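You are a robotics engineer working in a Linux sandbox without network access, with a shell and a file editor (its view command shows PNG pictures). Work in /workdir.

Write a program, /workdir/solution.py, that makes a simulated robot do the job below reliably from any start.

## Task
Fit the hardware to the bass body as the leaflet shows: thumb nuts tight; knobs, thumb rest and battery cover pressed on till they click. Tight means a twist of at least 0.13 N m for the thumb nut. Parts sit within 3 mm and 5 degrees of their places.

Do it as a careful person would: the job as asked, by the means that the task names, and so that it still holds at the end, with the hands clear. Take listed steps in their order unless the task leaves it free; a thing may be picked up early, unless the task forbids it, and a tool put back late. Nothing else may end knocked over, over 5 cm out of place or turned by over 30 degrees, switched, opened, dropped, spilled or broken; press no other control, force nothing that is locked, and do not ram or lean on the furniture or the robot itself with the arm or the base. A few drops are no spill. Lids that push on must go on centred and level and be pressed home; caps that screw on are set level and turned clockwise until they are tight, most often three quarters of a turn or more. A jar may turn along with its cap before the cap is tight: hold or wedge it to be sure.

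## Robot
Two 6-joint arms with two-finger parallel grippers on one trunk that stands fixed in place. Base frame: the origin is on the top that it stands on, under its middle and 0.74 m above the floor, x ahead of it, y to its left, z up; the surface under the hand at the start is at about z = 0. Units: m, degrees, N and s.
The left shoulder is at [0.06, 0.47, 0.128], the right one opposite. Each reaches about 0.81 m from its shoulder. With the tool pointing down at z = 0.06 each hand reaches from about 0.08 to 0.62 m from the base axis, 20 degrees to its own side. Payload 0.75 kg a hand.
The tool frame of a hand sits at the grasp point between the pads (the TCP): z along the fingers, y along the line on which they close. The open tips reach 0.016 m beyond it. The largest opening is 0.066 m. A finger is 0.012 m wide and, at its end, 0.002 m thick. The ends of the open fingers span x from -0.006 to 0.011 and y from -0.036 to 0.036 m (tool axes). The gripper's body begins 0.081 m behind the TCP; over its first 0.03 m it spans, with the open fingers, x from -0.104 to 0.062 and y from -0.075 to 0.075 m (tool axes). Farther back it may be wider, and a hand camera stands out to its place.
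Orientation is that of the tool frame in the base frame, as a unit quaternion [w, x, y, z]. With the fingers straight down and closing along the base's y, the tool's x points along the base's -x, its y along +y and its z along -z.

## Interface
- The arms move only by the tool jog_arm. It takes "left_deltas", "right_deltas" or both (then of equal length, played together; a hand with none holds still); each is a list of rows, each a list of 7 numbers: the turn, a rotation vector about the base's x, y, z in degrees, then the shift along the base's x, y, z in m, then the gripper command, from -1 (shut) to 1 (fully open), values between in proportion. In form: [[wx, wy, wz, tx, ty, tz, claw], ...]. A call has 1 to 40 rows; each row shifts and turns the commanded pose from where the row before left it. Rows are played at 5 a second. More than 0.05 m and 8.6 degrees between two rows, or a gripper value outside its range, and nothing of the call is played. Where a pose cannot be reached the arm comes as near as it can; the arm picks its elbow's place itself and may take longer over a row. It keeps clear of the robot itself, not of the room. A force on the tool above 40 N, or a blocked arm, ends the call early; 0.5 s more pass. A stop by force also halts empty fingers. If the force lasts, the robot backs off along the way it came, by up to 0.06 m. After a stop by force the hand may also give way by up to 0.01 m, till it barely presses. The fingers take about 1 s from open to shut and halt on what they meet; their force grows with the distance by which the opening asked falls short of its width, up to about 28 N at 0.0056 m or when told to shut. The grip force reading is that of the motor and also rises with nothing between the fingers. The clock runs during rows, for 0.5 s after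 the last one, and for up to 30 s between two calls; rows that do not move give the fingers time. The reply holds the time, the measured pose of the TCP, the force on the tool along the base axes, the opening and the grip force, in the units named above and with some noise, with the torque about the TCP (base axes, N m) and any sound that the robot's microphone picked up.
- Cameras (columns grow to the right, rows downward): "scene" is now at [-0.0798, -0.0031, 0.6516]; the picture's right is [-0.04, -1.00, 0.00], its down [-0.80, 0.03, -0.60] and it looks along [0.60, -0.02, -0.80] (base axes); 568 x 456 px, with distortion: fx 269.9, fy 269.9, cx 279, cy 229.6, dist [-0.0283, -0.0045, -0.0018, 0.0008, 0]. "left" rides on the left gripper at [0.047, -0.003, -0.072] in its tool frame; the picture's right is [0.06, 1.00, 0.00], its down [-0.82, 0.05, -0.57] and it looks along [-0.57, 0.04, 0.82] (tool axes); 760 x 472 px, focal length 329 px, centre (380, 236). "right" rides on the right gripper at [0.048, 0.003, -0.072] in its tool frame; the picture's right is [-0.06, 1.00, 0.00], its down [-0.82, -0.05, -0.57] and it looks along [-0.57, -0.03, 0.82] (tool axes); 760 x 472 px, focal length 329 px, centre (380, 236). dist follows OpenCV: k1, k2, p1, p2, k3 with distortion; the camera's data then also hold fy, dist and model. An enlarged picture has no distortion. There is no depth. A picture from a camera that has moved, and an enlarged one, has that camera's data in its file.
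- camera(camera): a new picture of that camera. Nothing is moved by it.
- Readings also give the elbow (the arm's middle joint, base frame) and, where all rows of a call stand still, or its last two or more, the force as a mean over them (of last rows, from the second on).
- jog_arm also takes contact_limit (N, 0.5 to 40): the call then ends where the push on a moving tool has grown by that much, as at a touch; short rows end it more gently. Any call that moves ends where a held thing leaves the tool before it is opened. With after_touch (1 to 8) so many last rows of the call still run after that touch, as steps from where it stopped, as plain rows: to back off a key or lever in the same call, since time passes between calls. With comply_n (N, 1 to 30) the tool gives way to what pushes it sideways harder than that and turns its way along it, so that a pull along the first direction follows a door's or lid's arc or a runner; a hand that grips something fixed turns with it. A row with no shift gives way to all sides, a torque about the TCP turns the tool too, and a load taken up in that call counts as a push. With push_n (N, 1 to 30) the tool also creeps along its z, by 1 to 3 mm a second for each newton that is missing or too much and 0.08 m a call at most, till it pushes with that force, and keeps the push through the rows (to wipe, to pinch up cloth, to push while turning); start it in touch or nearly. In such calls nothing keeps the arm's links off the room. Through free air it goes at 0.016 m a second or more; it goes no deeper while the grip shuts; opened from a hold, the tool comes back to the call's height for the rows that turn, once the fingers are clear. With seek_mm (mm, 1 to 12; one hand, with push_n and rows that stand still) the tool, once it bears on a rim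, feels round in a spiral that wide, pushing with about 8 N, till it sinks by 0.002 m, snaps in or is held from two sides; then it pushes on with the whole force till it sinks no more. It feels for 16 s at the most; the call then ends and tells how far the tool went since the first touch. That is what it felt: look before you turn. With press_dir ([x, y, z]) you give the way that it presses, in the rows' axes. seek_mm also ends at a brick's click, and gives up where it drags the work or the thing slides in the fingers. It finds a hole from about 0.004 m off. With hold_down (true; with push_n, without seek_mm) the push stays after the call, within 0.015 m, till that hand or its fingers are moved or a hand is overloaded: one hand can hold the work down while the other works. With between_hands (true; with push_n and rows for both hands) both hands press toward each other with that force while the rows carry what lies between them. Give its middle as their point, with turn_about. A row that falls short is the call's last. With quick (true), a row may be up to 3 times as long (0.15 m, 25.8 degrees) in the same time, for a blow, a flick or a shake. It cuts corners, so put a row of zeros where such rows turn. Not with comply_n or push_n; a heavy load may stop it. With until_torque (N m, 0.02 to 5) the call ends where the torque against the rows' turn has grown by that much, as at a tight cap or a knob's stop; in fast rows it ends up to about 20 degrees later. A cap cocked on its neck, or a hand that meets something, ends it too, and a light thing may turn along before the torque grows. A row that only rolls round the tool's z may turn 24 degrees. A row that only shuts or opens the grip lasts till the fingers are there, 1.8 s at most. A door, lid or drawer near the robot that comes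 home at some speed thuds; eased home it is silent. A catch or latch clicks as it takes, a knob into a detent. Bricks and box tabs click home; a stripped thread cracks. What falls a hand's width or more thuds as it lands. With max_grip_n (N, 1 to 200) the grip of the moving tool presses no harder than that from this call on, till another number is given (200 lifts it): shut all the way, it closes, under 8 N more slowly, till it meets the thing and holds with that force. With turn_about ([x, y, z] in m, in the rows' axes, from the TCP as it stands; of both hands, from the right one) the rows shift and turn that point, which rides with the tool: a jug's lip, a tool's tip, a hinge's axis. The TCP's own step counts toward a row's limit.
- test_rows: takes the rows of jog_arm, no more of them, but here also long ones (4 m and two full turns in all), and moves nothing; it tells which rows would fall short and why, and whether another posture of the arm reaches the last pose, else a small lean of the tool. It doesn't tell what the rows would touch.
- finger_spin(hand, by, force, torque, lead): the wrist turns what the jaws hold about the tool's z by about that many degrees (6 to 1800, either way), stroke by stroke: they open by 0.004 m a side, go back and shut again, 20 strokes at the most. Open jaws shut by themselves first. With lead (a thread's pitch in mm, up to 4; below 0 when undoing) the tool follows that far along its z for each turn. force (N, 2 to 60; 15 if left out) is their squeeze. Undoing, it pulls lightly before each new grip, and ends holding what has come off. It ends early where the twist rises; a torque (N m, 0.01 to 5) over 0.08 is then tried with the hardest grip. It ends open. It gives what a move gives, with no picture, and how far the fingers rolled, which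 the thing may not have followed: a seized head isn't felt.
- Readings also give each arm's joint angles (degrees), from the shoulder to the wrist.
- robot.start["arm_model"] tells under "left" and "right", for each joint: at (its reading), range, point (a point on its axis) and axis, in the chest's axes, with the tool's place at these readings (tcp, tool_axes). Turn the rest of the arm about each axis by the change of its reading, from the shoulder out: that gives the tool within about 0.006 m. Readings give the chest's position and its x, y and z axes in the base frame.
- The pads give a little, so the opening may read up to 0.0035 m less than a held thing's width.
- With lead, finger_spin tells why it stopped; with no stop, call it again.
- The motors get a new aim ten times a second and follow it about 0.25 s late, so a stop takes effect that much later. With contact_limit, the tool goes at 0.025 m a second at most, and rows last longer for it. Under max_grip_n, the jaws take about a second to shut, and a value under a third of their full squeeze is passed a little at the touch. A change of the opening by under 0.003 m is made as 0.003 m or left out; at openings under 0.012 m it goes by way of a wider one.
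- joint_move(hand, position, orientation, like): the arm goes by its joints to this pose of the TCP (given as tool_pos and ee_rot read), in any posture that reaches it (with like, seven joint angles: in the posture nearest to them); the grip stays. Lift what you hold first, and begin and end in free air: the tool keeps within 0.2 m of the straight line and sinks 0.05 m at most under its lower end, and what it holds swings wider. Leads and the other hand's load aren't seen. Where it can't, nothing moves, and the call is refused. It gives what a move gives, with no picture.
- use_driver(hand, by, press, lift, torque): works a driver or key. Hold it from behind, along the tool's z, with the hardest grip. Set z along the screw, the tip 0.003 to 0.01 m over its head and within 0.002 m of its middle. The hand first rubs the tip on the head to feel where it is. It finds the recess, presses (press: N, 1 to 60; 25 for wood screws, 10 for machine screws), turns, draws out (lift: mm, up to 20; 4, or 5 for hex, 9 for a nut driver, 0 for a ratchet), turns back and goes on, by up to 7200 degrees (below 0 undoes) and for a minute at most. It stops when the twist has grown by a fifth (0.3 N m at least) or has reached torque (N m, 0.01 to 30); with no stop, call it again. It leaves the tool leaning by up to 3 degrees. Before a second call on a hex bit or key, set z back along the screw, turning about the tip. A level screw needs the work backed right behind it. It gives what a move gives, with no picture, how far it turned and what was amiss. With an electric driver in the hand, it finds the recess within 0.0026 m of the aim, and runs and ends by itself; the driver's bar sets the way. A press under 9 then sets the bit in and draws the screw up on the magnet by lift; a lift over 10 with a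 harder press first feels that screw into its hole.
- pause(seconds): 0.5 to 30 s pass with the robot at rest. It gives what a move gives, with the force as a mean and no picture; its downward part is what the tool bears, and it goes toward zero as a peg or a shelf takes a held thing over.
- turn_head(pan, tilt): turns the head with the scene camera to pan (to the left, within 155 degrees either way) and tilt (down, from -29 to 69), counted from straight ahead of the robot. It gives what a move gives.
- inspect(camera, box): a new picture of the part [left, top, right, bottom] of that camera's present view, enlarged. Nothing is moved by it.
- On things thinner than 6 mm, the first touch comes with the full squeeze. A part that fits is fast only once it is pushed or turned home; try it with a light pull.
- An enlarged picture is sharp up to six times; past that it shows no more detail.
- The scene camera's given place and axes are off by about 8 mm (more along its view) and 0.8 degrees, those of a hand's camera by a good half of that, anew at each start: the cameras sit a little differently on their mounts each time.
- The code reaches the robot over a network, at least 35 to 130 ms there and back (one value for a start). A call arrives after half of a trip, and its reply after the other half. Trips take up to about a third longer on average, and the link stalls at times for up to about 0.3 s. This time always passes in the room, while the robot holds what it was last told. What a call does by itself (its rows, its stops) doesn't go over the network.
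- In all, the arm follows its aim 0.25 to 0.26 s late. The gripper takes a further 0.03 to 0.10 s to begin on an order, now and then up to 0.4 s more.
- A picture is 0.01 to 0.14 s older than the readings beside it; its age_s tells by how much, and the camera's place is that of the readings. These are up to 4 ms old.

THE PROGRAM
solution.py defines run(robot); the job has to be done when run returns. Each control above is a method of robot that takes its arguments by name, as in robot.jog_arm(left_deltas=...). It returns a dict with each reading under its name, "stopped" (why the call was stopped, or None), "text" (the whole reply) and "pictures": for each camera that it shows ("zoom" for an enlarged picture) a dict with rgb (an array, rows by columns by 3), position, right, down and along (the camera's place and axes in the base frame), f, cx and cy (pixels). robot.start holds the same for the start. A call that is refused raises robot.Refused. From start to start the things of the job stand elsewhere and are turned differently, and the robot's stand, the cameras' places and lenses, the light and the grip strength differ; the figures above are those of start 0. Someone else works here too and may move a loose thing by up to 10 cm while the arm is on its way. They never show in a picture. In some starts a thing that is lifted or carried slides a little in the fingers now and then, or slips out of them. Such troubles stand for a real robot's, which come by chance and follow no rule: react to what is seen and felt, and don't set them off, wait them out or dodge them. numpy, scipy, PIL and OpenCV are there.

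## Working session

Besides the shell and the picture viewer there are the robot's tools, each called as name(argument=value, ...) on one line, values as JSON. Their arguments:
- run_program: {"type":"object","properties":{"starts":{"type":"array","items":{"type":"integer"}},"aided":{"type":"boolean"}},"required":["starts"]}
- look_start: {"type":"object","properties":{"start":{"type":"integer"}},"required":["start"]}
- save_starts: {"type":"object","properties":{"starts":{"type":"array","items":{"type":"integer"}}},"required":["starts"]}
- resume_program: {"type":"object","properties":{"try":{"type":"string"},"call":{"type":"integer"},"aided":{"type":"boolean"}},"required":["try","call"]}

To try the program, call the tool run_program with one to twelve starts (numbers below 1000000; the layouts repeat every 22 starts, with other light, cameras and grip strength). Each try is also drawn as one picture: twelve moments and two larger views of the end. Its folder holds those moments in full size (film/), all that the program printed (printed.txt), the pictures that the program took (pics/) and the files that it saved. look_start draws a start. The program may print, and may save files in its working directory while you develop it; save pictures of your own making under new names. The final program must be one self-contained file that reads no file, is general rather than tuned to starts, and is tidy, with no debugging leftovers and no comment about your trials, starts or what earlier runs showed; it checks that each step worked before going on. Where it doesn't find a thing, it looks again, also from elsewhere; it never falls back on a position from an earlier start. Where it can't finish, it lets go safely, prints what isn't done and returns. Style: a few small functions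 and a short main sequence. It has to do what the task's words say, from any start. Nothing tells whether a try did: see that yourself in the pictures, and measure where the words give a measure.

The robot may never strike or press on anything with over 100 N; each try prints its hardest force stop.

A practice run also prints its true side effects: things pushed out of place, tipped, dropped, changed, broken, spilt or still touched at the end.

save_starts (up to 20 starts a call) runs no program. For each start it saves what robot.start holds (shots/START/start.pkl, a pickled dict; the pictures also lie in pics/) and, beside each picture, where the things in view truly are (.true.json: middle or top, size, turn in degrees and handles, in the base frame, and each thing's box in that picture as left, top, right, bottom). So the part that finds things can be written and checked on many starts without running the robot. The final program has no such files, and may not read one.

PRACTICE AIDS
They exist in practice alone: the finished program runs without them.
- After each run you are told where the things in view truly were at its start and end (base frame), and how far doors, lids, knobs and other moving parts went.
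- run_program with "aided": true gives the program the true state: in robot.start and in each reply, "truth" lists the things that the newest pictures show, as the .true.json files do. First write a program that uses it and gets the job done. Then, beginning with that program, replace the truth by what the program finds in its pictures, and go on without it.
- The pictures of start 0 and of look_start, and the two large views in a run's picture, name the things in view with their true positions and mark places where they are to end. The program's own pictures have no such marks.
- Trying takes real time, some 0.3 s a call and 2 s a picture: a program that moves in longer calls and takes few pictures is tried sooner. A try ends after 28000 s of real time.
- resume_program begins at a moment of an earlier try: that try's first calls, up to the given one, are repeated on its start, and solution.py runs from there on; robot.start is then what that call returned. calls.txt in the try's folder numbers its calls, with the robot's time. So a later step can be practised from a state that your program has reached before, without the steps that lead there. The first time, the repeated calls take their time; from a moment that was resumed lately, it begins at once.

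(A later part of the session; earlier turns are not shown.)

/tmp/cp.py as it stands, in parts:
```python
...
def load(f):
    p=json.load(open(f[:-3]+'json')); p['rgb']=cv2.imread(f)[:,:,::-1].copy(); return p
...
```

```bash
cd /workdir; cat src/g_arm.py; python3 - <<'E'
import pickle
L=pickle.load(open('runs/036_start92/log.pkl','rb'))
for i in range(596,606):
    n,k,q=L[i-1]
    print(i,n,{a:(b if not a.endswith('deltas') else (len(b),[[round(x,3) for x in r] for r in b[:5]])) for a,b in k.items()})
    print('   ',q['text'][:900].replace('\n',' | '))
E
```

```text
# ---------------------------------------------------------------- the arms

UPPER_ARM, FOREARM, WRIST_TO_TCP, SHOULDER_HEIGHT = np.array([59.55, 0.0, 300.0]), 300.0, 200.0, 128.0
JOINT_LOW = np.array([-170, -100, 19, -120, 15, -170]) * DEG
JOINT_HIGH = np.array([170, 68.5, 170, 120, 122, 170]) * DEG
FULL_OPENING = 66.0
TIPS = np.array([3.2, 0.0, 15.5])
FINGERS_DOWN = np.diag([-1.0, 1.0, -1.0, 1.0])


def about(axis, angles):
    """Rotation matrices about the y axis (1) or the z axis (2), for any number of angles."""
    i, j = (2, 0) if axis == 1 else (0, 1)
    matrices = np.zeros(np.shape(angles) + (3, 3))
    matrices[..., axis, axis] = 1
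    matrices[..., i, i] = matrices[..., j, j] = np.cos(angles)
    matrices[..., j, i], matrices[..., i, j] = np.sin(angles), -np.sin(angles)
    return matrices


def forward(shoulder, joints):
    """The tool's pose, and the places of the upper arm's bend, the elbow and the wrist."""
    q = np.moveaxis(joints, -1, 0)
    upper = about(2, q[0]) @ about(1, q[1])
    fore = upper @ about(1, q[2])
    hand = fore @ about(2, q[3]) @ about(1, q[4]) @ about(2, q[5])
    elbow = shoulder + upper @ UPPER_ARM
    wrist = elbow + FOREARM * fore[..., 2]
    pose = np.zeros(hand.shape[:-2] + (4, 4))
    pose[..., :3, :3], pose[..., :3, 3], pose[..., 3, 3] = hand, wrist + WRIST_TO_TCP * hand[..., 2], 1
    return pose, (shoulder + UPPER_ARM[2] * upper[..., 2], elbow, wrist)


def solve_joints(shoulder, poses):
    """Elbow-up joint angles for tool poses; a pose that is too far gets a straight arm."""
    x, y, z = np.moveaxis(poses[..., :3, 3] - WRIST_TO_TCP * poses[..., :3, 2] - shoulder, -1, 0)
    upper, bend = norm(UPPER_ARM), np.arctan2(UPPER_ARM[0], UPPER_ARM[2])
    fold = np.arccos(np.clip((x * x + y * y + z * z - upper ** 2 - FOREARM ** 2) / (2 * upper * FOREARM), -1, 1))
    waist = np.arctan2(y, x)
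    lift = np.arctan2(np.hypot(x, y), z) - np.arctan2(FOREARM * np.sin(fold), upper + FOREARM * np.cos(fold)) - bend
    hand = np.swapaxes(about(2, waist) @ about(1, lift + fold + bend), -1, -2) @ poses[..., :3, :3]
    return np.stack([waist, lift, fold + bend, np.arctan2(hand[..., 1, 2], hand[..., 0, 2]),
                     np.arccos(np.clip(hand[..., 2, 2], -1, 1)), np.arctan2(hand[..., 2, 1], -hand[..., 2, 0])], -1)


def picture_pose(picture):
    axes = Rotation.from_matrix(np.array([picture["right"], picture["down"], picture["along"]]).T)
    return pose_of(axes.as_matrix(), 1000 * np.array(picture["position"]))


class Arm:
    """One arm. Its joints are soft, so it knows how they are read, how they sag and how they stick."""
    SAG = np.array([0, 0, 1.15, 0, -0.55, 0]) * DEG
    STICK = np.array([0.14, 0.72, 0.25, 0.15, 0.05, 0.13]) * DEG
    RUN_UP = np.array([1, 1.5, 3.5, -2.5, -3, 2]) * DEG

    def __init__(self, robot, hand):
        self.robot, self.hand = robot, hand
        self.signs = np.array([1, 1, 1, 1, 1, 1] if hand == "right" else [-1, 1, 1, -1, 1, -1])
        self.nominal_shoulder = np.r_[SHOULDERS[hand], SHOULDER_HEIGHT]
        self.shoulder, self.offsets = self.nominal_shoulder, np.zeros(6)
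        self.take_reading(robot.start)
        self.mount = inverse(forward(self.shoulder, self.read)[0]) @ picture_pose(robot.start["pictures"][hand])
        self.eye = self.mount
        self.slack, self.claw = np.zeros(6), FULL_OPENING
        self.held, self.grip = None, None
        self.aimed, self.clicked = self.tool[:3, :3], False
        self.mishaps = []  # tool poses at which a step has failed

    def take_reading(self, reply):
        """Notes the joint angles, made more exact than they are rounded by the reading of the tool's pose."""
        self.reply, self.opening = reply, 1000 * reply[self.hand + "_grip_width"]
        rounded = np.delete(reply[self.hand + "_joint angles"], 2) * DEG * self.signs
        rotation = Rotation.from_quat(np.roll(reply[self.hand + "_ee_rot"], -1)).as_matrix()
        poses = forward(self.nominal_shoulder, rounded + np.vstack([np.zeros(6), 1e-4 * np.eye(6)]))[0]
        rates = np.array([gap(other, poses[0]) / 1e-4 / spread(0.07, 0.1) for other in poses[1:]])
        miss = gap(pose_of(rotation, 1000 * np.array(reply[self.hand + "_tool_pos"])), poses[0]) / spread(0.07, 0.1)
        self.read = rounded + np.linalg.solve(rates @ rates.T + np.eye(6) / (0.05 * DEG) ** 2, rates @ miss)

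    @property
    def joints(self):
        return self.read + self.offsets

    @property
    def tool(self):
        return forward(self.shoulder, self.joints)[0]

    def solve(self, poses):
        return solve_joints(self.shoulder, poses)

    def room_to_move(self, joints):
        """The least angle that is left to a joint's limit, as commanded or in truth."""
        both = np.stack([joints, joints - self.offsets - self.SAG])
        return np.minimum(both - JOINT_LOW, JOINT_HIGH - both).min((0, -1))

    def listen(self, reply):
        self.clicked |= any(sound in str(reply.get("heard")) for sound in ("snap", "click"))
        return reply

    def call(self, control, **arguments):
        try:
            self.take_reading(getattr(self.robot, control)(**arguments))
        except self.robot.Refused as refusal:
            raise Trouble(f"{control} was refused: {refusal}") from refusal
        return self.listen(self.reply)

    def jump(self, pose):
        """Moves by the joints to a pose, as it is read."""
        orientation = np.roll(Rotation.from_matrix(pose[:3, :3]).as_quat(), 1).tolist()
        self.call("joint_move", hand=self.hand, position=(pose[:3, 3] / 1000).tolist(), orientation=orientation)
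        self.aimed = pose[:3, :3]

    def play(self, steps, **options):
        """Plays steps of the commanded pose; returns whether the torque that was asked for has ended them."""
        rows = np.insert(np.array(steps) / spread(1, 1000), 6, 2 * self.claw / FULL_OPENING - 1, axis=1).tolist()
        for step in steps:
            self.aimed = turn(step[:3]) @ self.aimed
        for first in range(0, len(rows), 40):
            stopped = self.call("jog_arm", **{self.hand + "_deltas": rows[first:first + 40]}, **options)["stopped"]
            if stopped and "torque grew" in stopped:
                return True
            if stopped:
                raise Trouble(stopped)
        return False

    def follow(self, path):
        """Moves through joint angles, one per row, allowing for the play in each joint."""
        aims, slack, last = [self.joints + self.slack * self.STICK], self.slack, self.joints
        for joints in path:
            slack = np.clip(slack + (joints - last) / self.STICK * 4, -1, 1)
            aims.append(joints + slack * self.STICK)
            last = joints
        poses = forward(self.nominal_shoulder, np.array(aims) - self.offsets - self.SAG)[0]
        self.slack, steps = slack, []
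        for before, after in zip(poses, poses[1:]):
            step = gap(after, before)
            count = int(max(norm(step[:3]) / (8.4 * DEG), norm(step[3:]) / 48)) + 1
            steps += [step / count] * count
        self.play(steps + [np.zeros(6)])

    def glide(self, goal, pace=8):
        """Moves the tool along a straight line by about pace mm a row, easing in at the end."""
        start = self.tool
        step = gap(goal, start)
        shares = eased(max(norm(step[3:]) / pace, norm(step[:3]) / (4 * DEG)))
        self.follow(self.solve(np.array([moved(start, share * step) for share in shares])))

    def settle(self, goal, within, tries=5):
        """Runs up to the goal from one side again and again till the tool stands over it within so many mm."""
        joints = self.solve(goal)
        run_up = self.RUN_UP * [1, 1, np.clip((joints[2] - JOINT_LOW[2]) / self.RUN_UP[2], 0.3, 1), 1, 1, 1]
        for attempt in range(tries):
            gain = 1 if attempt == 0 or norm(miss[3:5]) > 2 else 0.7 / np.sqrt(attempt)
            aim = self.joints + gain * (joints - self.joints)
            away = [self.joints + share * (aim - run_up - self.joints) for share in (0.5, 1, 1)]
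            self.follow(away + [aim - (1 - share) * run_up for share in eased(3)])
            miss = gap(goal, self.tool)
            if norm(miss[3:5]) < within and abs(miss[5]) < 2.5 and norm(miss[:3]) < max(within, 0.6) * DEG:
                break
        note("  settle", attempt, miss)

    def relax(self):
        """Brings the command to the middle of the joints' play, so that the tool stays put when it is shaken."""
        aims = np.array([self.joints + self.slack * self.STICK, self.joints])
        before, after = forward(self.nominal_shoulder, aims - self.offsets - self.SAG)[0]
        self.slack = np.zeros(6)
        self.play([gap(after, before)])

    def roll(self, angle, pace=23.5 * DEG, wait=0, **options):
        """Turns the last joint alone to an angle, after so many rows; returns whether a torque stopped it."""
        rows = int(abs(angle - self.read[5]) / pace) + 1
        axis = self.aimed[:, 2]
        step = np.r_[axis * (angle - self.read[5]) / rows, 0, 0, 0]
        stopped = self.play([np.zeros(6)] * wait + [step] * rows, **options)
        if stopped:
            self.aimed = turn(axis * (self.read[5] - angle)) @ self.aimed
        return stopped

    def push(self, force, rows):
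        self.play(np.zeros((rows, 6)), push_n=force, press_dir=[0, 0, -1])

    def set_opening(self, opening, **options):
        self.claw = min(opening, FULL_OPENING)
        self.play(np.zeros((1, 6)), **options)

    def look(self, around=None, zoom=1.0):
        """A view from the hand's camera with the fingers marked as hidden; enlarged around a point if asked."""
        if zoom == 1:
            picture = self.listen(self.robot.camera(camera=self.hand))["pictures"][self.hand]
        else:
            plain = View(self.robot.start["pictures"][self.hand], self.tool @ self.eye)
            picture = enlarge(self.robot, self.hand, plain.project(around), plain.rgb.shape, zoom)
        return self.view(picture)

    def view(self, picture):
        view = View(picture, self.tool @ self.eye)
        view.hide(fingers(self.opening) + knuckles(self.opening), self.tool, 0.4)
        return view


def eased(rows):
    """Shares of a way, one per row, that start gently and end slowly."""
    time = np.linspace(0, 1, int(1.5 * rows) + 3)[1:]
    return 1 - (1 - time) ** 2 * (1 + 2 * time)


def enlarge(robot, camera, pixel, shape, zoom):
    size = np.array(shape[1::-1])
    half = size / zoom / 2
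    middle = np.clip(pixel, half, size - half)
    box = [int(edge) for edge in np.r_[middle - half, middle + half]]
    return robot.inspect(camera=camera, box=box)["pictures"]["zoom"]
596 jog_arm {'left_deltas': (10, [[-1.109, -2.96, 0.567, -0.0, -0.004, 0.033, -0.03], [0.013, -1.503, 0.671, -0.001, -0.0, 0.016, -0.03], [0.0, 0.0, 0.0, 0.0, 0.0, 0.0, -0.03], [0.466, 1.005, -0.125, 0.001, 0.002, -0.01, -0.03], [0.746, 1.242, -0.246, -0.0, 0.0, -0.016, -0.03]])}
    time: 1253.5 | left_tool_pos: [0.4384, 0.0475, 0.0796] | left_ee_rot: [0.006, 0.951, 0.308, -0.002] | left_contact_force: [-0.6, 1.0, 2.3] | left_ft_torque: [0.0, 0.04, -0.01] | left_grip_width: 0.0319 | left_gripper_force: 0.0 | left_joint angles: [48.0, 49.0, 0.0, 41.0, 0.4, 89.4, -96.2] | left_elbow: [0.238, 0.273, 0.2799] | right_tool_pos: [0.3031, -0.4788, 0.2889] | right_ee_rot: [0.014, 0.004, 0.999, -0.039] | right_contact_force: [0.4, 1.1, 0.0] | right_ft_torque: [0.01, 0.02, 0.02] | right_grip_width: 0.0661 | right_gripper_force: 0.0 | right_joint angles: [1.6, -21.9, 0.0, 100.5, -4.6, 100.0, 1.1] | right_elbow: [0.0041, -0.472, 0.4289] | left joints allow a turn about the tool's z of: [70.0, -270.0] | chest position: [0.0001, -0.0001, 0.128] | chest axes: [[1.0, 0.0, 0.0], [0.0, 1.0, 0.0], [0.0, 0.0, 1.0]] | head pan, tilt: [0.1, 58.0]
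597 jog_arm {'left_deltas': (6, [[0.141, -0.134, 0.119, -0.0, -0.0, -0.001, -0.03], [0.182, -0.155, 0.013, -0.001, -0.001, -0.002, -0.03], [0.101, -0.058, -0.0, -0.001, -0.001, -0.003, -0.03], [0.085, -0.048, 0.058, 0.0, -0.0, -0.002, -0.03], [0.036, -0.02, 0.024, 0.0, -0.0, -0.001, -0.03]])}
    time: 1255.5 | left_tool_pos: [0.439, 0.047, 0.0718] | left_ee_rot: [0.003, 0.951, 0.309, 0.004] | left_contact_force: [2.8, -2.1, 2.8] | left_ft_torque: [0.12, 0.13, -0.01] | left_grip_width: 0.0319 | left_gripper_force: 0.0 | left_joint angles: [48.2, 49.4, 0.0, 41.8, -0.3, 88.4, -95.8] | left_elbow: [0.238, 0.271, 0.278] | right_tool_pos: [0.3031, -0.4788, 0.2889] | right_ee_rot: [0.014, 0.004, 0.999, -0.039] | right_contact_force: [1.0, -0.5, -0.1] | right_ft_torque: [-0.01, -0.02, 0.01] | right_grip_width: 0.0661 | right_gripper_force: 0.1 | right_joint angles: [1.6, -21.9, 0.0, 100.5, -4.6, 100.0, 1.1] | right_elbow: [0.0041, -0.472, 0.4289] | left joints allow a turn about the tool's z of: [80.0, -270.0] | chest position: [0.0001, -0.0001, 0.128] | chest axes: [[1.0, 0.0, 0.0], [0.0, 1.0, 0.0], [0.0, 0.0, 1.0]] | head pan, tilt: [0.1, 58.0]
598 jog_arm {'left_deltas': (1, [[0.0, 0.0, 0.0, 0.0, 0.0, 0.0, -1.0]]), 'max_grip_n': 200}
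    time: 1256.5 | left_tool_pos: [0.4389, 0.0475, 0.0706] | left_ee_rot: [0.002, 0.95, 0.311, 0.003] | left_contact_force: [4.0, -3.8, 9.4] | left_mean force: [3.51, -3.22, 6.42] | left_ft_torque: [0.13, 0.24, -0.03] | left_grip_width: 0.0196 | left_gripper_force: 25.8 | left_joint angles: [48.2, 49.4, 0.0, 42.0, -0.3, 88.3, -95.5] | left_elbow: [0.238, 0.271, 0.278] | right_tool_pos: [0.3031, -0.4788, 0.2889] | right_ee_rot: [0.014, 0.004, 0.999, -0.039] | right_contact_force: [-0.1, 1.0, -0.1] | right_mean force: [-0.32, -0.08, 0.05] | right_ft_torque: [0.01, 0.0, -0.02] | right_grip_width: 0.0661 | right_gripper_force: 0.1 | right_joint angles: [1.6, -21.9, 0.0, 100.5, -4.6, 100.0, 1.1] | right_elbow: [0.0041, -0.472, 0.4289] | left joints allow a turn about the tool's z of: [80.0, -270.0] | chest position: [0.0001, -0.0001, 0.128] | chest axes: [[1.0, 0.0, 0.0001], [0.0, 1.0, 0.0], [-0.0001, 0.0, 1.0]] | head pan, tilt: [0.1, 58.
599 jog_arm {'left_deltas': (1, [[-0.785, -0.501, 0.012, 0.002, -0.0, 0.008, -1.0]])}
    time: 1257.5 | left_tool_pos: [0.4389, 0.0475, 0.0707] | left_ee_rot: [0.002, 0.95, 0.311, 0.003] | left_contact_force: [8.2, -8.7, 8.5] | left_ft_torque: [0.24, 0.17, 0.01] | left_grip_width: 0.0196 | left_gripper_force: 25.6 | left_joint angles: [48.2, 49.4, 0.0, 42.1, -0.3, 88.2, -95.5] | left_elbow: [0.238, 0.271, 0.278] | right_tool_pos: [0.3031, -0.4788, 0.2889] | right_ee_rot: [0.014, 0.004, 0.999, -0.039] | right_contact_force: [-0.1, -0.9, 0.7] | right_ft_torque: [0.05, -0.02, -0.02] | right_grip_width: 0.0661 | right_gripper_force: 0.1 | right_joint angles: [1.6, -21.9, 0.0, 100.5, -4.6, 100.0, 1.1] | right_elbow: [0.0041, -0.472, 0.4289] | left joints allow a turn about the tool's z of: [80.0, -270.0] | chest position: [0.0001, -0.0001, 0.128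] | chest axes: [[1.0, 0.0, 0.0001], [0.0, 1.0, 0.0], [-0.0001, 0.0, 1.0]] | head pan, tilt: [0.1, 58.0]
600 jog_arm {'left_deltas': (8, [[0.211, -0.187, -8.056, 0.0, 0.0, 0.0, -1.0], [0.211, -0.187, -8.056, 0.0, 0.0, 0.0, -1.0], [0.211, -0.187, -8.056, 0.0, 0.0, 0.0, -1.0], [0.211, -0.187, -8.056, 0.0, 0.0, 0.0, -1.0], [0.211, -0.187, -8.056, 0.0, 0.0, 0.0, -1.0]]), 'until_torque': 0.1, 'max_grip_n': 200}
    time: 1260.1 | left_tool_pos: [0.4389, 0.0473, 0.0706] | left_ee_rot: [0.001, 0.971, -0.239, 0.003] | left_contact_force: [-0.8, 0.6, -0.3] | left_ft_torque: [-0.05, -0.05, 0.14] | left_grip_width: 0.019 | left_gripper_force: 25.7 | left_joint angles: [48.2, 49.3, 0.0, 42.3, -0.2, 88.0, -159.4] | left_elbow: [0.2371, 0.2711, 0.279] | right_tool_pos: [0.3031, -0.4788, 0.2889] | right_ee_rot: [0.014, 0.004, 0.999, -0.039] | right_contact_force: [-0.2, -0.2, 0.2] | right_ft_torque: [0.01, -0.03, 0.02] | right_grip_width: 0.0661 | right_gripper_force: 0.0 | right_joint angles: [1.6, -21.9, 0.0, 100.5, -4.6, 100.0, 1.1] | right_elbow: [0.0041, -0.472, 0.4289] | left joints allow a turn about the tool's z of: [10.0, -330.0] | chest position: [0.0001, -0.0001, 0.128] | chest axes: [[1.0, 0.0, 0.0], [0.0, 1.0, 0.0], [0.0, 0.0, 1.0]] | head pan, tilt: [0.1, 58.0]
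601 camera {'camera': 'left'}
    taken
602 jog_arm {'left_deltas': (17, [[0.0, 0.0, 0.0, 0.0, 0.0, 0.0, -0.121], [0.0, 0.0, 0.0, 0.0, 0.0, 0.0, -0.121], [0.0, 0.0, 0.0, 0.0, 0.0, 0.0, -0.121], [-0.597, 0.53, 22.802, 0.0, 0.0, 0.0, -0.121], [-0.597, 0.53, 22.802, 0.0, 0.0, 0.0, -0.121]])}
    time: 1264.6 | left_tool_pos: [0.4297, 0.0456, 0.0663] | left_ee_rot: [-0.006, -0.344, 0.939, 0.007] | left_contact_force: [-1.5, 1.2, -3.6] | left_ft_torque: [-0.44, 0.67, 0.57] | left_grip_width: 0.0305 | left_gripper_force: 3.6 | left_joint angles: [48.8, 49.3, 0.0, 43.1, 0.4, 88.6, 89.0] | left_elbow: [0.2349, 0.27, 0.279] | right_tool_pos: [0.3031, -0.4788, 0.2889] | right_ee_rot: [0.014, 0.004, 0.999, -0.039] | right_contact_force: [-0.2, -0.6, 0.0] | right_ft_torque: [-0.01, 0.0, -0.02] | right_grip_width: 0.0661 | right_gripper_force: 0.2 | right_joint angles: [1.6, -21.9, 0.0, 100.5, -4.6, 100.0, 1.1] | right_elbow: [0.0041, -0.472, 0.4289] | left joints allow a turn about the tool's z of: [260.0, -90.0] | chest position: [0.0001, -0.0001, 0.128] | chest axes: [[1.0, 0.0, -0.0001], [0.0, 1.0, 0.0], [0.0001, 0.0, 1.0]] | head pan, tilt: [0.1, 58.0] | stops so far: 1 | stopped in row 16 (left hand): the arm was blocked (han
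603 pause {'seconds': 1}
    time: 1266.2 | left_tool_pos: [0.4306, 0.0463, 0.0663] | left_ee_rot: [-0.002, -0.321, 0.947, 0.008] | left_contact_force: [-2.3, 1.4, -4.7] | left_mean force: [-2.36, 1.36, -4.16] | left_ft_torque: [-0.14, 0.08, 0.17] | left_grip_width: 0.0302 | left_gripper_force: 2.3 | left_joint angles: [48.9, 49.3, 0.0, 43.1, -0.1, 88.5, 86.3] | left_elbow: [0.235, 0.269, 0.2781] | right_tool_pos: [0.3031, -0.4788, 0.2889] | right_ee_rot: [0.014, 0.004, 0.999, -0.039] | right_contact_force: [-0.9, -0.7, 0.6] | right_mean force: [0.07, 0.09, 0.12] | right_ft_torque: [-0.03, -0.04, -0.02] | right_grip_width: 0.0661 | right_gripper_force: 0.1 | right_joint angles: [1.6, -21.9, 0.0, 100.5, -4.6, 100.0, 1.1] | right_elbow: [0.0041, -0.472, 0.4289] | chest position: [0.0001, -0.0001, 0.128] | chest axes: [[1.0, 0.0, -0.0001], [0.0, 1.0, 0.0], [0.0001, 0.0, 1.0]] | head pan, tilt: [0.1, 58.0] | stops so far: 1
604 jog_arm {'left_deltas': (1, [[0.0, 0.0, 0.0, 0.0, 0.0, 0.0, -0.085]])}
    time: 1267.0 | left_tool_pos: [0.4307, 0.0462, 0.0663] | left_ee_rot: [-0.002, -0.32, 0.947, 0.008] | left_contact_force: [-0.2, -0.9, -2.0] | left_mean force: [-1.51, 0.23, -3.67] | left_ft_torque: [-0.11, 0.01, 0.15] | left_grip_width: 0.03 | left_gripper_force: 2.5 | left_joint angles: [48.9, 49.3, 0.0, 43.0, -0.1, 88.5, 86.2] | left_elbow: [0.235, 0.269, 0.2781] | right_tool_pos: [0.3031, -0.4788, 0.2889] | right_ee_rot: [0.014, 0.004, 0.999, -0.039] | right_contact_force: [-0.5, -0.7, -0.7] | right_mean force: [0.25, 0.4, -0.1] | right_ft_torque: [0.0, 0.0, 0.01] | right_grip_width: 0.0661 | right_gripper_force: 0.1 | right_joint angles: [1.6, -21.9, 0.0, 100.5, -4.6, 100.0, 1.1] | right_elbow: [0.0041, -0.472, 0.4289] | left joints allow a turn about the tool's z of: [260.0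, -90.0] | chest position: [0.0001, -0.0001, 0.128] | chest axes: [[1.0, 0.0, 0.0], [0.0, 1.0, 0.0], [0.0, 0.0, 1.0]] | head pan, tilt: [0.1, 58.0] | stops 
605 jog_arm {'left_deltas': (7, [[-0.184, -0.16, -0.005, 0.0, -0.001, 0.004, -0.085], [-0.03, -0.026, -0.012, -0.0, -0.0, 0.005, -0.085], [0.082, 0.072, -0.016, -0.0, 0.0, 0.005, -0.085], [0.234, 0.203, -0.017, -0.0, 0.0, 0.003, -0.085], [0.29, 0.252, -0.013, -0.0, 0.0, 0.001, -0.085]])}
    time: 1269.0 | left_tool_pos: [0.4297, 0.047, 0.0835] | left_ee_rot: [-0.003, -0.317, 0.948, 0.015] | left_contact_force: [-6.4, 7.2, -2.6] | left_ft_torque: [-0.14, -0.08, 0.03] | left_grip_width: 0.0291 | left_gripper_force: 0.1 | left_joint angles: [49.0, 49.9, 0.0, 38.6, -0.3, 93.2, 85.8] | left_elbow: [0.2358, 0.2679, 0.2762] | right_tool_pos: [0.3031, -0.4788, 0.2889] | right_ee_rot: [0.014, 0.004, 0.999, -0.039] | right_contact_force: [-1.1, 0.8, 0.6] | right_ft_torque: [0.01, 0.0, -0.03] | right_grip_width: 0.0661 | right_gripper_force: 0.0 | right_joint angles: [1.6, -21.9, 0.0, 100.5, -4.6, 100.0, 1.1] | right_elbow: [0.0041, -0.472, 0.4289] | left joints allow a turn about the tool's z of: [260.0, -90.0] | chest position: [0.0001, -0.0001, 0.128] | chest axes: [[1.0, 0.0, 0.0], [0.0, 1.0, 0.0], [0.0, 0.0, 1.0]] | head pan, tilt: [0.1, 58.0] | stops so far: 1
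```

```bash
cd /workdir; ls runs/036_start92/pics | tail -150 | head -100 | tr '\n' ' '; cat /tmp/mont.py; cat src/d_kit.py
```

```text
829_zoom.json 829_zoom.png 830_zoom.json 830_zoom.png 831_zoom.json 831_zoom.png 834_right.json 834_right.png 836_right.json 836_right.png 846_zoom.json 846_zoom.png 847_zoom.json 847_zoom.png 848_zoom.json 848_zoom.png 850_zoom.json 850_zoom.png 851_zoom.json 851_zoom.png 852_zoom.json 852_zoom.png 854_left.json 854_left.png 856_left.json 856_left.png 865_zoom.json 865_zoom.png 866_zoom.json 866_zoom.png 867_zoom.json 867_zoom.png 868_zoom.json 868_zoom.png 869_zoom.json 869_zoom.png 870_zoom.json 870_zoom.png 872_right.json 872_right.png 874_right.json 874_right.png 883_zoom.json 883_zoom.png 884_zoom.json 884_zoom.png 885_zoom.json 885_zoom.png 886_zoom.json 886_zoom.png 887_zoom.json 887_zoom.png 888_zoom.json 888_zoom.png 890_right.json 890_right.png 892_right.json 892_right.png 901_zoom.json 901_zoom.png 902_zoom.json 902_zoom.png 903_zoom.json 903_zoom.png 904_zoom.json 904_zoom.png 905_zoom.json 905_zoom.png 906_zoom.json 906_zoom.png 908_right.json 908_right.png 910_right.json 910_right.png 920_zoom.json 920_zoom.png 921_zoom.json 921_zoom.png 922_zoom.json 922_zoom.png 923_zoom.json 923_zoom.png 924_zoom.json 924_zoom.png 925_zoom.json 925_zoom.png 927_left.json 927_left.png 929_left.json 929_left.png 938_zoom.json 938_zoom.png 939_zoom.json 939_zoom.png 940_zoom.json 940_zoom.png 941_zoom.json 941_zoom.png 942_zoom.json 942_zoom.png import cv2,glob,numpy as np,os,sys,json
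d,a,b=sys.argv[1],int(sys.argv[2]),int(sys.argv[3])
n=lambda f:int(os.path.basename(f).split('_')[0])
fs=[f for f in sorted(glob.glob(d+'/pics/*.png'),key=n) if a<=n(f)<=b]
ims=[]
for f in fs:
    im=cv2.resize(cv2.imread(f),(320,200)); p=json.load(open(f[:-3]+'json'))['position']
    cv2.putText(im,os.path.basename(f)[:-4]+' %d %d %d'%tuple(1000*x for x in p),(3,14),0,0.5,(0,255,0),1); ims.append(im)
while len(ims)%4: ims.append(ims[0]*0)
cv2.imwrite(sys.argv[4] if sys.argv[4:] else '/tmp/m.png',np.vstack([np.hstack(ims[i:i+4]) for i in range(0,len(ims),4)])); print(len(ims))


# ---------------------------------------------------------------- the kit

# The body's frame lies on its top face in the middle of the first pickup pocket, x toward the tail.
BODY_TOP = 40.0
BODY_RIM = np.array([
    (-172, 92), (-166, 104), (-150, 112), (-87, 118), (-31, 104), (0, 102), (20, 108), (93, 132), (135, 136),
    (170, 132), (200, 122), (222, 105), (234, 60), (240, -10), (236, -63), (222, -120), (214, -130), (196, -140),
    (140, -148), (71, -138), (45, -132), (0, -113), (-30, -112), (-85, -117), (-110, -112), (-122, -99),
    (-114, -87), (-85, -79), (-75, -62), (-85, -46), (-122, -36), (-124, 0), (-122, 34), (-104, 48), (-104, 62),
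    (-124, 67), (-150, 78)], float)
BODY_SLOPE = np.array([(170, 140, 0), (245, 140, 0), (245, 20, 0)], float)
POCKETS = [(loop(39, 101, 3, 0), 14), (loop(39, 101, 3, 0, 85), 14), (loop(49.4, 27.4, 0, 0, 99, 98), 22),
           (loop(107, 28, 3, 0, 123, -101), 13)]
PREAMP_WELL, NECK_POCKET = (loop(51, 27, 0, -13, 123, -101), 19), (loop(90, 62, 4, 0, -95, 0), 16)
STUDS = ([post(6, 0, 16, 1, x, -101) for x in (51, 195)] + [post(6, 0, 13, 1, 177, y) for y in (-58, 58)]
         + [post(5, 0, 8, 1, x, 70) for x in (-1, 31)])
BODY = Shape([], [rim for rim, _ in POCKETS])

SHAFTS = (-38, 0, 38)
STRINGS = (-28.5, -9.5, 9.5, 28.5)
LETTER_V = np.array([(x, y, 17.5) for x, y in ((-6.2, 6.4), (-3.7, -0.4), (-2.3, -0.4), (0.2, 6.4), (-1.3, 6.4),
                                               (-3, 0.8), (-4.7, 6.4))])
FIGURE_9 = [loop(4.7, 6.9, 2.3, 17.5, -12.1, 3.1), circle(2.3, 17.5, -12.2, 4.2)]
SHAPES = {
    "battery": Shape([block(45.2, 26.2, 1.5, 0, 17.5, 0.7, x=-1.6)], [loop(0, 23, 0, 17.5, x=9.9), LETTER_V] + FIGURE_9,
                     [loop(0, 23, 0, 0, x=9.9)]),
    "preamp": Shape([block(50, 26, 1, 0, 17.5, 1)], [circle(9, 17.8, x) for x in (-12, 12)]),
    "pickup": Shape([block(38, 100, 4, 0, 27.9, 1.5)], [circle(8.3, 28.2, x, y) for x in (-8.5, 8.5) for y in STRINGS]),
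    "control plate": Shape([block(104, 24, 0.5, 0, 12), block(170, 37.8, 12, 12, 20, 0.8)]
                           + [post(10.7, 20, 22, 0, x) for x in SHAFTS] + [post(5.9, 22, 32, 0.7, x) for x in SHAFTS],
                           [circle(6.8, 20, x) for x in (-72, 72)]),
    "bridge plate": Shape([block(52, 138, 4.5, 0, 5, 0.5), block(52, 84, 2.5, 5, 12, 0.7)],
                          [circle(6.6, 5, 0, y) for y in (-58, 58)] + [loop(30.8, 14.8, 0, 12, 0, y) for y in STRINGS]),
    "thumb nut": Shape([post(13.5, 0, 3.9),
                        np.vstack([circle(13.5, 3.9), circle(19.2, 4.9), post(20.2, 6, 14.6), circle(19, 16)])],
                       [circle(6.8, 16), circle(19, 16)], [circle(6.8, 0), circle(13.5, 0), circle(19.2, 4.9)]),
    "saddle": Shape([block(30, 14, 1, 0, 16.7, 1)],
                    [loop(27, 2, 0, 16.8)] + [circle(2.6, 16.8, x, y) for x in (-8, 8) for y in (-3.6, 3.6)]),
    "knob": Shape([post(19.5, 0, 0.05), post(19.5, 0.05, 15.1),
                   np.vstack([circle(19.5, 15.1), circle(13, 16.7), circle(5, 17.9)])], [], [circle(6.8, 0)]),
    "thumb rest": Shape([block(52, 14, 4, 0, 14.5, 1.6)], [circle(5.7, 14.6, x) for x in (-16, 16)],
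                        [circle(5.7, 0, x) for x in (-16, 16)]),
    "battery cover": Shape([block(48, 26, 1, 0, 3.2), block(58, 36, 3, 3.2, 11.4, 1)]),
}


@dataclass(eq=False)
class Kind:
    """What is common to parts of one name. Their frame lies in the middle of their foot."""
    name: str
    colour: str
    ways: int  # turns about z in which it looks and fits the same; 0 if it is round
    places: list  # x, y and z of its foot in the body's frame
    travel: float  # how far above its place it first meets the body
    entered: float  # how far above its place it is safely on its way in
    tips: float  # height of the fingertips above its foot
    sink: float = 0.5  # how far it may slide home by itself when the fingers can follow no farther
    pocket: tuple = None  # length and width of its pocket's mouth, and how far below that its foot lies
    fixing: str = "lay"
    plate: str = None  # the plate that carries it
    handle: tuple = None  # yaw, width and fingertip height of a grasp on something on its top
    pad: tuple = None  # where on its top to press, if not on the middle
    rolls: tuple = None  # of a plate: the angles about its length, in degrees, at which it can rest
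    thickness: float = None  # of a plate
    two_faced: bool = False  # whether it looks the same upside down

    def __post_init__(self):
        self.shape = SHAPES[self.name]
        self.points = np.vstack(self.shape.solids + [solid * [-1, -1, 1] for solid in self.shape.solids])
        self.bulk = np.vstack([lattice(*zip(solid.min(0), solid.max(0)), pitch=7) if self.ways else solid
                               for solid in self.shape.solids])
        self.high = np.abs(self.points).max(0)
        self.low = self.high * [-1, -1, 0]
        self.size, self.middle = self.high - self.low, (self.high + self.low) / 2
        self.pad = self.pad or (0, 0, self.high[2])
        self.places = [upright(*place) for place in self.places]
        self.turns = np.array([upright(yaw=2 * np.pi * i / (self.ways or 12)) for i in range(self.ways or 12)])
        self.long, self.lengthwise = self.size.max() > WIDEST_GRASP, np.eye(3)[self.size.argmax()]
        tumbles = [(0, 0), (90, 0), (180, 0), (0, 90), (-90, 0), (0, -90)][:{0: 3, 1: 6, 2: 4}[self.ways]]
        tumbles = np.outer(self.rolls, self.lengthwise) if self.rolls else np.insert(tumbles, 2, 0, axis=1)
        self.rests = np.array([self.resting(turn(tumble * DEG)) for tumble in tumbles])
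        self.standing, self.on_side = self.rests[:2]

    def showing(self, height):
        """Its shape when it stands so high above its place."""
        if self.pocket is None:
            return self.shape
        return replace(self.shape, mouth=np.multiply(self.pocket, (0.5, 0.5, 1)) - height * UP)

    def resting(self, rotation):
        """Its pose when it is turned so and rests on the origin."""
        return pose_of(rotation, -np.r_[rotation[:2] @ self.middle, np.min(self.points @ rotation[2])])


WIDEST_GRASP = 60
NUT_PITCH, NUT_DROP = 1.0, 6.2
KINDS = [
    Kind("battery", "red", 1, [(99, 98, -21)], 21, 17, 11, sink=14, pocket=(49.4, 27.4, 21)),
    Kind("preamp", "blue", 2, [(123, -101, -32)], 32, 15, 11, sink=10, pocket=(107, 28, 32)),
    Kind("pickup", "black", 2, [(0, 0, -14), (85, 0, -14)], 14, 9, 17, pocket=(39, 101, 14)),
    Kind("control plate", "pale", 2, [(123, -101, -12)], 16, 6, 11, sink=3, pocket=(107, 28, 12), pad=(19, 0, 20),
         handle=(np.pi / 2, 5.9, 23.5), rolls=(0, 90, 61, 144), thickness=20),
    Kind("bridge plate", "pale", 2, [(177, 0, 0)], 13, 6, 3, handle=(0, 42.2, 7), rolls=(0, 90, 180), thickness=12),
    Kind("thumb nut", "brass", 0, [(51, -101, 8), (195, -101, 8), (177, -58, 5), (177, 58, 5)], 8, 7, 5.5,
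         fixing="screw"),
    Kind("saddle", "brass", 2, [(177, y, 5) for y in STRINGS], 7, 4, 9, pocket=(30.8, 14.8, 7), plate="bridge plate"),
    Kind("knob", "black", 0, [(123 + x, -101, 10.5) for x in SHAFTS], 9.5, 8, 5, fixing="click", plate="control plate"),
    Kind("thumb rest", "black", 2, [(15, 70, 0)], 8, 5, 5, fixing="click", two_faced=True),
    Kind("battery cover", "black", 2, [(99, 98, -3.2)], 3.2, 2.6, 5.5, pocket=(49.4, 27.4, 3.2), fixing="click"),
]


@dataclass(eq=False)
class Part:
    kind: Kind
    pose: np.ndarray
    place: np.ndarray = None  # where in the body's frame it has been fitted
    fallen: bool = False  # whether it may lie another way up than it did
    foot: float = NUT_DROP  # of a nut: how far it has still to be screwed down, counted by its turns


LEAFLET = np.array([(x, y, z) for x, z in ((0, 0), (151, 262)) for y in (-212, 212)], float)
SHOULDERS = {"left": np.array([60.0, 470.0]), "right": np.array([60.0, -470.0])}
ROBOT_FEET = [post(100, 0, 60)] + [post(diameter, 0, top, 0, *shoulder) for shoulder in SHOULDERS.values()
                                   for diameter, top in ((215, 15), (150, 80), (100, 160))]
```

```bash
cd /workdir; cat > /tmp/an36.py <<'E'
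import re,glob,sys,pickle,numpy as np
for d in sorted(glob.glob('runs/%s_start*'%sys.argv[1])):
    L=[l for l in open(d+'/log.txt') if not l.rstrip().endswith("far': 1}")]
    try: P=pickle.load(open(d+'/log.pkl','rb'))
    except: continue
    print('==',d)
    nut=0; last=[]
    for i,l in enumerate(L):
        w=l.split()
        if len(w)<3: continue
        if w[2]=='LEG' and 'nut' in l: nut+=1
        if w[2]=='body' and nut:
            v=[float(x) for x in re.findall(r'-?\d+\.?\d*',' '.join(w[4:]))]
            if len(v)==6 and (abs(v[2])>1.3 or np.hypot(v[3],v[4])>4) and int(w[3])>0:
                print(' nut',nut); print(''.join('    '+x[:150].rstrip()+'\n' for x in L[i-6:i+1]),end='')
        if w[2]=='TROUBLE' and 'not where' not in l: print(' nut',nut,l[:150].rstrip())
E
python3 /tmp/an36.py 036
```

```text
== runs/036_start102
== runs/036_start103
== runs/036_start118
 nut 5 467 965s TROUBLE thumb nut stopped in row 10 (left hand): the force on the tool passed its limit at 40 N (the readings are from after the stop); the c
== runs/036_start34
 nut 0 101 229s TROUBLE pickup the hand does not get there
 nut 4 455 918s TROUBLE thumb nut stopped in row 7 (right hand): the held thing left the tool; the commanded pose is now the measured one
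== runs/036_start58
 nut 0 121 294s TROUBLE bridge plate stopped in row 8 (right hand): the held thing left the tool; the commanded pose is now the measured one
 nut 3 259 592s TROUBLE thumb nut stopped in row 7 (right hand): the held thing left the tool; the commanded pose is now the measured one
== runs/036_start77
 nut 1 161 361s TROUBLE thumb nut stopped in row 5 (right hand): the held thing left the tool; the commanded pose is now the measured one
 nut 1
    154 345s   held 0.94 0.94 0.76 [-0.14 -0.15 -0.07] [-0.01  0.03  0.03] [-0.16 -0.18 -0.16] [-0.02  0.03  0.04]
    156 351s   settle 1 [-0.09 -0.05  0.1 ] [-0.4  -1.12  0.65]
    157 351s   body 188 [ 0.24 -0.05  0.  ] [0.99 1.04 0.08]
    161 361s    > jog_arm stopped in row 5 (right hand): the held thing left the tool
    161 361s TROUBLE thumb nut stopped in row 5 (right hand): the held thing left the tool; the commanded pose is now the measured one
    169 377s   body 0 [ 0. -0.  0.] [ 0.  0. -0.]
    171 378s   body 354 [-0.   -0.01  0.15] [1.15 4.34 0.19]
 nut 3 352 741s TROUBLE thumb nut stopped in row 7 (right hand): the held thing left the tool; the commanded pose is now the measured one
 nut 6 540 1109s TROUBLE thumb nut the hand does not get there
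== runs/036_start80
 nut 4 393 850s TROUBLE thumb nut stopped in row 9 (right hand): the held thing left the tool; the commanded pose is now the measured one
== runs/036_start85
 nut 4 544 1150s TROUBLE thumb nut the hand does not get there
== runs/036_start86
== runs/036_start92
 nut 5 413 881s TROUBLE thumb nut stopped in row 11 (left hand): the held thing left the tool; the commanded pose is now the measured one
 nut 7 471 1000s TROUBLE thumb nut stopped in row 5 (left hand): the held thing left the tool; the commanded pose is now the measured one
 nut 9 602 1265s TROUBLE thumb nut stopped in row 16 (left hand): the arm was blocked (hand on something outside); the commanded pose is now the measured one
== runs/036_start96
 nut 0 105 237s TROUBLE control plate the control plate lies otherwise than was thought
 nut 0 112 252s TROUBLE control plate the control plate lies otherwise than was thought
== runs/036_start99
```

```bash
cd /workdir; cat src/j_handle.py; sed -n 1,96p src/i_bench.py; grep -n "def fingers" -B2 -A28 src/*.py | cut -d- -f3- | cut -c1-160
```

```text
# ---------------------------------------------------------------- handling parts

SHOULDER_BULGE = 120  # a part nearer to a shoulder's axis than this is drawn out as it is lifted


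def close_view(arm, kind, pose, picture=None, most=3.5):
    """A view from the hand's camera, enlarged so that the part fills about half of it."""
    plain = View(arm.robot.start["pictures"][arm.hand], arm.tool @ arm.eye)
    pixels = plain.project(carry(pose, kind.points))
    zoom = min((0.55 * np.array(plain.rgb.shape[1::-1]) / np.ptp(pixels, axis=0)).min(), most)
    if zoom > 1.3:
        return arm.look(carry(pose, kind.middle), zoom)
    return arm.look() if picture is None else arm.view(picture)


def sight_loose(bench, arm, part, pose):
    """Looks for a loose part near a pose, from close by, and notes where it lies."""
    kind = part.kind
    view = close_view(arm, kind, pose, most=2)
    bench.hide_parts(view, bench.body, but=part)
    yaws = np.arange(-9, 9.1, 150 / kind.size.max()) * DEG if kind.ways or abs(pose[2, 2]) < 0.9 else [0]
    poses = [moved(pose, np.r_[0, 0, yaw, 0, 0, z]) for yaw in yaws for z in (0, -5, 5)]
    starts = search(view, kind.shape, poses, 12 + kind.size.max() / 4, 1.5 if kind.long else 1, 6)
    starts += search(view, kind.shape, poses, 8, 1, 2)
    fits = [refine(view, kind.shape, start, spread((0.6, 0.6, 3), 4), 2) for start in starts]
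    best = max(fits, key=lambda fit: fit.quality).pose
    fits += [refine(view, kind.shape, view.slid(best, rise), spread((0.6, 0.6, 3), (4, 4, 1)), 2)
             for rise in (-6, -3, 3, 6)]
    fit = max(fits, key=lambda fit: fit.quality)
    if part.fallen and not kind.two_faced:
        fit, first = right_way_round(view, kind, fit), fit
        pose = pose if fit is first else fit.pose
    snap("part", view, [(kind.shape, fit.pose)])
    note("  sight", kind.name, fit.support, fit.strength, fit.seen, gap(fit.pose, pose))
    faint = kind.colour == "pale" and norm(gap(fit.pose, pose)[3:]) < 6
    if fit.support < (0.48 if faint else 0.55) or (fit.seen < 0.4 and fit.length < 150):
        bench.lose(part, pose[:3, 3])
        raise Trouble(f"the {kind.name} is not where it was")
    part.pose = moved(pose, gap(fit.pose, pose) * [0, 0, 1, 1, 1, 1])


def sight_held(arm, picture=None, height=100.0):
    """Measures how the held part lies in the fingers, where it may have slid; height is that above its place."""
    kind, pose, axes = arm.held.kind, arm.tool @ arm.grip, arm.tool[:3, :3]
    shape, view = kind.showing(height), close_view(arm, kind, pose, picture)
    fit = refine(view, shape, pose, spread(1, (1.5, 0.5, 1)), 1.5, axes)
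    pivot = arm.tool @ pose_of(None, TIPS)
    slides = [pivot @ twist(np.r_[0, tilt * DEG, 0, x, 0, z]) @ inverse(pivot) @ pose
              for tilt in (0, -6, 6) for x in (0, -3, 3) for z in (0, -3, 3, 6)]
    slid = max((refine(view, shape, pose, spread((1.5, 6, 1.5), (4, 0.5, 4)), 1.5, axes, start) for start in slides),
               key=lambda fit: fit.support)
    note("  held", fit.support, slid.support, fit.seen, gap(inverse(arm.tool) @ fit.pose, arm.grip), gap(inverse(arm.tool) @ slid.pose, arm.grip))
    fit = slid if slid.support > fit.support + 0.05 else fit
    if fit.support < 0.65:
        skews = [pivot @ twist(np.r_[skew * DEG, 0, 0, 0, 0, 0]) @ inverse(pivot) @ pose for skew in (-20, -10, 10, 20)]
        fit = max([fit] + [refine(view, shape, start, spread((5, 4, 1.5), 2), 2.5, axes) for start in skews],
                  key=lambda other: other.support + 0.1 * (other is fit))
    snap("held", view, [(shape, fit.pose)])
    if fit.support < 0.4:
        raise Trouble(f"the {kind.name} does not lie in the fingers as it should")
    arm.grip = inverse(arm.tool) @ fit.pose


def close_on(arm, tool):
    """Lowers the open fingers to a pose and shuts them with the full grip."""
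    for blocked in (8, 4, 0):
        arm.glide(tool, 4)
        miss = gap(tool, arm.tool)
        note("  down", miss)
        if -1.4 < miss[5] < 2.5 or miss[5] < -blocked:
            break
    if max(norm(miss[3:5]), abs(miss[5])) > 3.5:
        raise Trouble("the hand does not get there")
    arm.set_opening(0, max_grip_n=200)


def take(bench, part, leg):
    """Looks at the part from close by, grips it and lifts it a little."""
    arm, grasp, kind = leg.arm, leg.grasp, part.kind
    tool = leg.start @ grasp.tool
    over_top = (carry(leg.start, kind.points)[:, 2].max() - carry(tool, TIPS)[2]) / np.cos(lean_of(tool))
    bench.travel(arm, backed_off(tool, over_top + 25))
    if arm.claw < grasp.opening - 5:
        arm.set_opening(grasp.opening)
    sight_loose(bench, arm, part, leg.start)
    tool = part.pose @ grasp.tool
    if np.any(np.abs(gap(part.pose, leg.start)) > spread(20, 8)):
        raise Trouble(f"the {kind.name} lies otherwise than was thought")
    arm.claw = grasp.opening
    arm.settle(backed_off(tool, np.clip(12, over_top - 10, over_top) + 4), 1.0)
    close_on(arm, tool)
    note("  grip", arm.opening, grasp.width, arm.reply[arm.hand + "_gripper_force"], gap(tool, arm.tool))
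    if not -5 < arm.opening - grasp.width < 2 + 3 * (leg.purpose == "fetch"):
        bench.lose(part, part.pose[:3, 3])
        arm.set_opening(grasp.opening)
        raise Trouble(f"the fingers missed the {kind.name}")
    arm.held, arm.grip = part, inverse(arm.tool) @ part.pose
    arm.grip[1, 3] += carry(inverse(grasp.tool), kind.middle)[1] - carry(arm.grip, kind.middle)[1]
    nearest = min(carry(part.pose, kind.points)[:, :2] - arm.shoulder[:2], key=norm)
    outward = np.r_[0, 0, 0, nearest * max(SHOULDER_BULGE / norm(nearest) - 1, 0), 0]
    part.pose = moved(part.pose, outward)
    arm.glide(raised(moved(arm.tool, outward), 12), 3)


def let_go(arm, opening):
    arm.set_opening(opening)
    arm.held = None
    arm.glide(within_reach(arm, backed_off(arm.tool, 25)))


def set_down(bench, arm, goal, opening, topple=False):
    """Sets the held part down in a pose on a free spot; if asked, a finger then tips it over onto its foot."""
    part = arm.held
    bench.travel(arm, raised(goal, 20) @ inverse(arm.grip))
    sight_held(arm)
    arm.settle(raised(goal, 5) @ inverse(arm.grip), 1.5)
    arm.push(3, 6)
    note("  laid", gap(arm.tool @ arm.grip, goal))
    part.pose = moved(goal, gap(arm.tool @ arm.grip, goal) * [0, 0, 1, 1, 1, 0])
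    if topple:
        arm.set_opening(opening)
        arm.glide(moved(arm.tool, np.r_[0, 0, 0, 4 * UP - 40 * goal[:3, 2]]), 3)
    let_go(arm, opening)


# ---------------------------------------------------------------- the bench

TIME_ALLOWED = 4000  # seconds
HEAD_AIMS = [(0, 58), (3, 55), (-3, 61)]  # pan and tilt in degrees
WHOLE_TABLE = (20, 80, 548, 355)  # in the scene camera's picture
SEARCH_ORDER = ["pickup", "control plate", "bridge plate", "preamp", "battery", "battery cover", "thumb rest", "knob",
                "thumb nut", "saddle"]


class Bench:
    """What is known of the table: the room, the body and every part."""

    def __init__(self, robot):
        self.robot = robot
        self.arms = [Arm(robot, hand) for hand in SHOULDERS]
        self.parts, self.working, self.body_in_doubt = [], None, False
        self.last_seen, self.last_up = None, UP  # where a lost part was, and which way its top pointed
        self.deadline = robot.start["time"] + TIME_ALLOWED
        self.table = self.leaflet = self.body = self.grain = self.scene_pose = self.bare = None

    def relief(self, without=None):
        return Relief(self.table, self.leaflet, self.body, [part for part in self.parts if part is not without])

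    def travel(self, arm, goal):
        """Moves a hand and its load through free air, as near to the goal as is safe; the other hand parks first."""
        if arm.reply["time"] > self.deadline:
            raise OutOfTime("the job takes too long")
        if self.working not in (None, arm):
            self.park()
        self.working = arm
        relief, load = self.relief(arm.held), finger_points(arm.claw if arm.held is None else arm.opening)
        if arm.held is not None:
            load = np.vstack([load, carry(arm.grip, arm.held.kind.bulk)])
        goal = within_reach(arm, raised(goal, np.clip(8 - relief.above(carry(goal, load)), 0, 25)))
        path = plan_route(relief, arm, goal, load)
        if path is None:
            arm.mishaps.append(goal)
            raise Trouble("no clear way for the arm")
        arm.follow(path)

    def park(self):
        if self.working is not None:
            self.travel(self.working, parking_pose(self.working))
        self.working = None

    def scene(self, box, zoom):
        """The scene camera's view of a box of its picture, joined from enlarged tiles."""
        shape = self.robot.start["pictures"]["scene"]["rgb"].shape
        size = np.array(shape[1::-1]) / zoom
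        counts = np.maximum(np.ceil((np.subtract(box[2:], box[:2]) - 0.1 * size) / (0.9 * size)), 1).astype(int)
        middles = [(box[i] + box[i + 2]) / 2 + (np.arange(counts[i]) - (counts[i] - 1) / 2) * 0.9 * size[i]
                   for i in (0, 1)]
        tiles = [enlarge(self.robot, "scene", (x, y), shape, zoom) for y in middles[1] for x in middles[0]]
        return join_tiles(tiles, picture_pose(tiles[0]) if self.scene_pose is None else self.scene_pose)

    def scene_of(self, points, zoom):
        plain = View(self.robot.start["pictures"]["scene"], self.scene_pose)
        pixels = plain.project(points)
        return self.scene(np.r_[pixels.min(0), pixels.max(0)], zoom)

    def hide_surroundings(self, view):
        """Leaves only the table, and what lies on it, unhidden."""
        right, left, far = self.table
        view.hidden |= ~silhouette(view, loop(far + 20, left - right - 16, 0, 0, far / 2 - 18, (left + right) / 2))
        view.hide([LEAFLET], self.leaflet, 3)
        view.hide(ROBOT_FEET, np.eye(4), 5)

    def hide_fixtures(self, view):
        """Leaves only the table and the loose parts unhidden."""
        self.hide_surroundings(view)
        walls = [np.array([(*corner, z) for corner in side for z in (0, -BODY_TOP)])
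                 for side in zip(BODY_RIM, np.roll(BODY_RIM, 1, 0))]
        view.hide(walls, self.body, 3)
        top = view.project(carry(self.body, np.insert(BODY_RIM, 2, 0, axis=1)))
        cv2.fillPoly(view.hidden, [top.astype(np.int32)], 1)

    def move_body(self, pose):
        """Notes the body's new pose; what lies on it has gone along."""
        body = upright(*pose[:2, 3], BODY_TOP, yaw_of(pose))
        for part in self.parts:
            if part.place is not None:
                part.pose = body @ part.place
        self.body = body

    def hide_parts(self, view, body, but=None):
        """Marks the known parts as hidden; with but, only those that may stand in front of that one."""
        poses = {part: part.pose if part.place is None else body @ part.place for part in self.parts}
        poses.update({arm.held: arm.tool @ arm.grip for arm in self.arms if arm.held})
        tops = {part: carry(pose, part.kind.points)[:, 2].max() for part, pose in poses.items()}
        for part, pose in poses.items():
            if part is not but and tops[part] > tops.get(but, 0) - 2:
                view.hide(part.kind.shape.solids, pose, 1.5)

    def sight_body(self, arm):


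src/b_shapes.py:51:def fingers(opening):
    """The two finger wedges in the tool frame."""
    wedge = np.array([(-1.85, 0.27, 15.5), (8.15, 0.27, 15.5), (-1.85, 1.9, 15.5), (8.15, 1.9, 15.5),
                      (19.4, 6.3, -38), (19.4, 23.3, -38), (-18.9, 4.4, -38), (-18.9, 23.3, -38)])
    wedge[:, 1] += opening / 2
    return [wedge, wedge * [1, -1, 1]]


def knuckles(opening):
    """The thick upper parts of the fingers in the tool frame."""
    knuckle = np.array([(x, y + opening / 2, z) for x, z in ((20, -36), (-19, -36), (32, -47), (-26, -55), (30, -58))
                        for y in (4.5, 26)])
    return [knuckle, knuckle * [1, -1, 1]]
```

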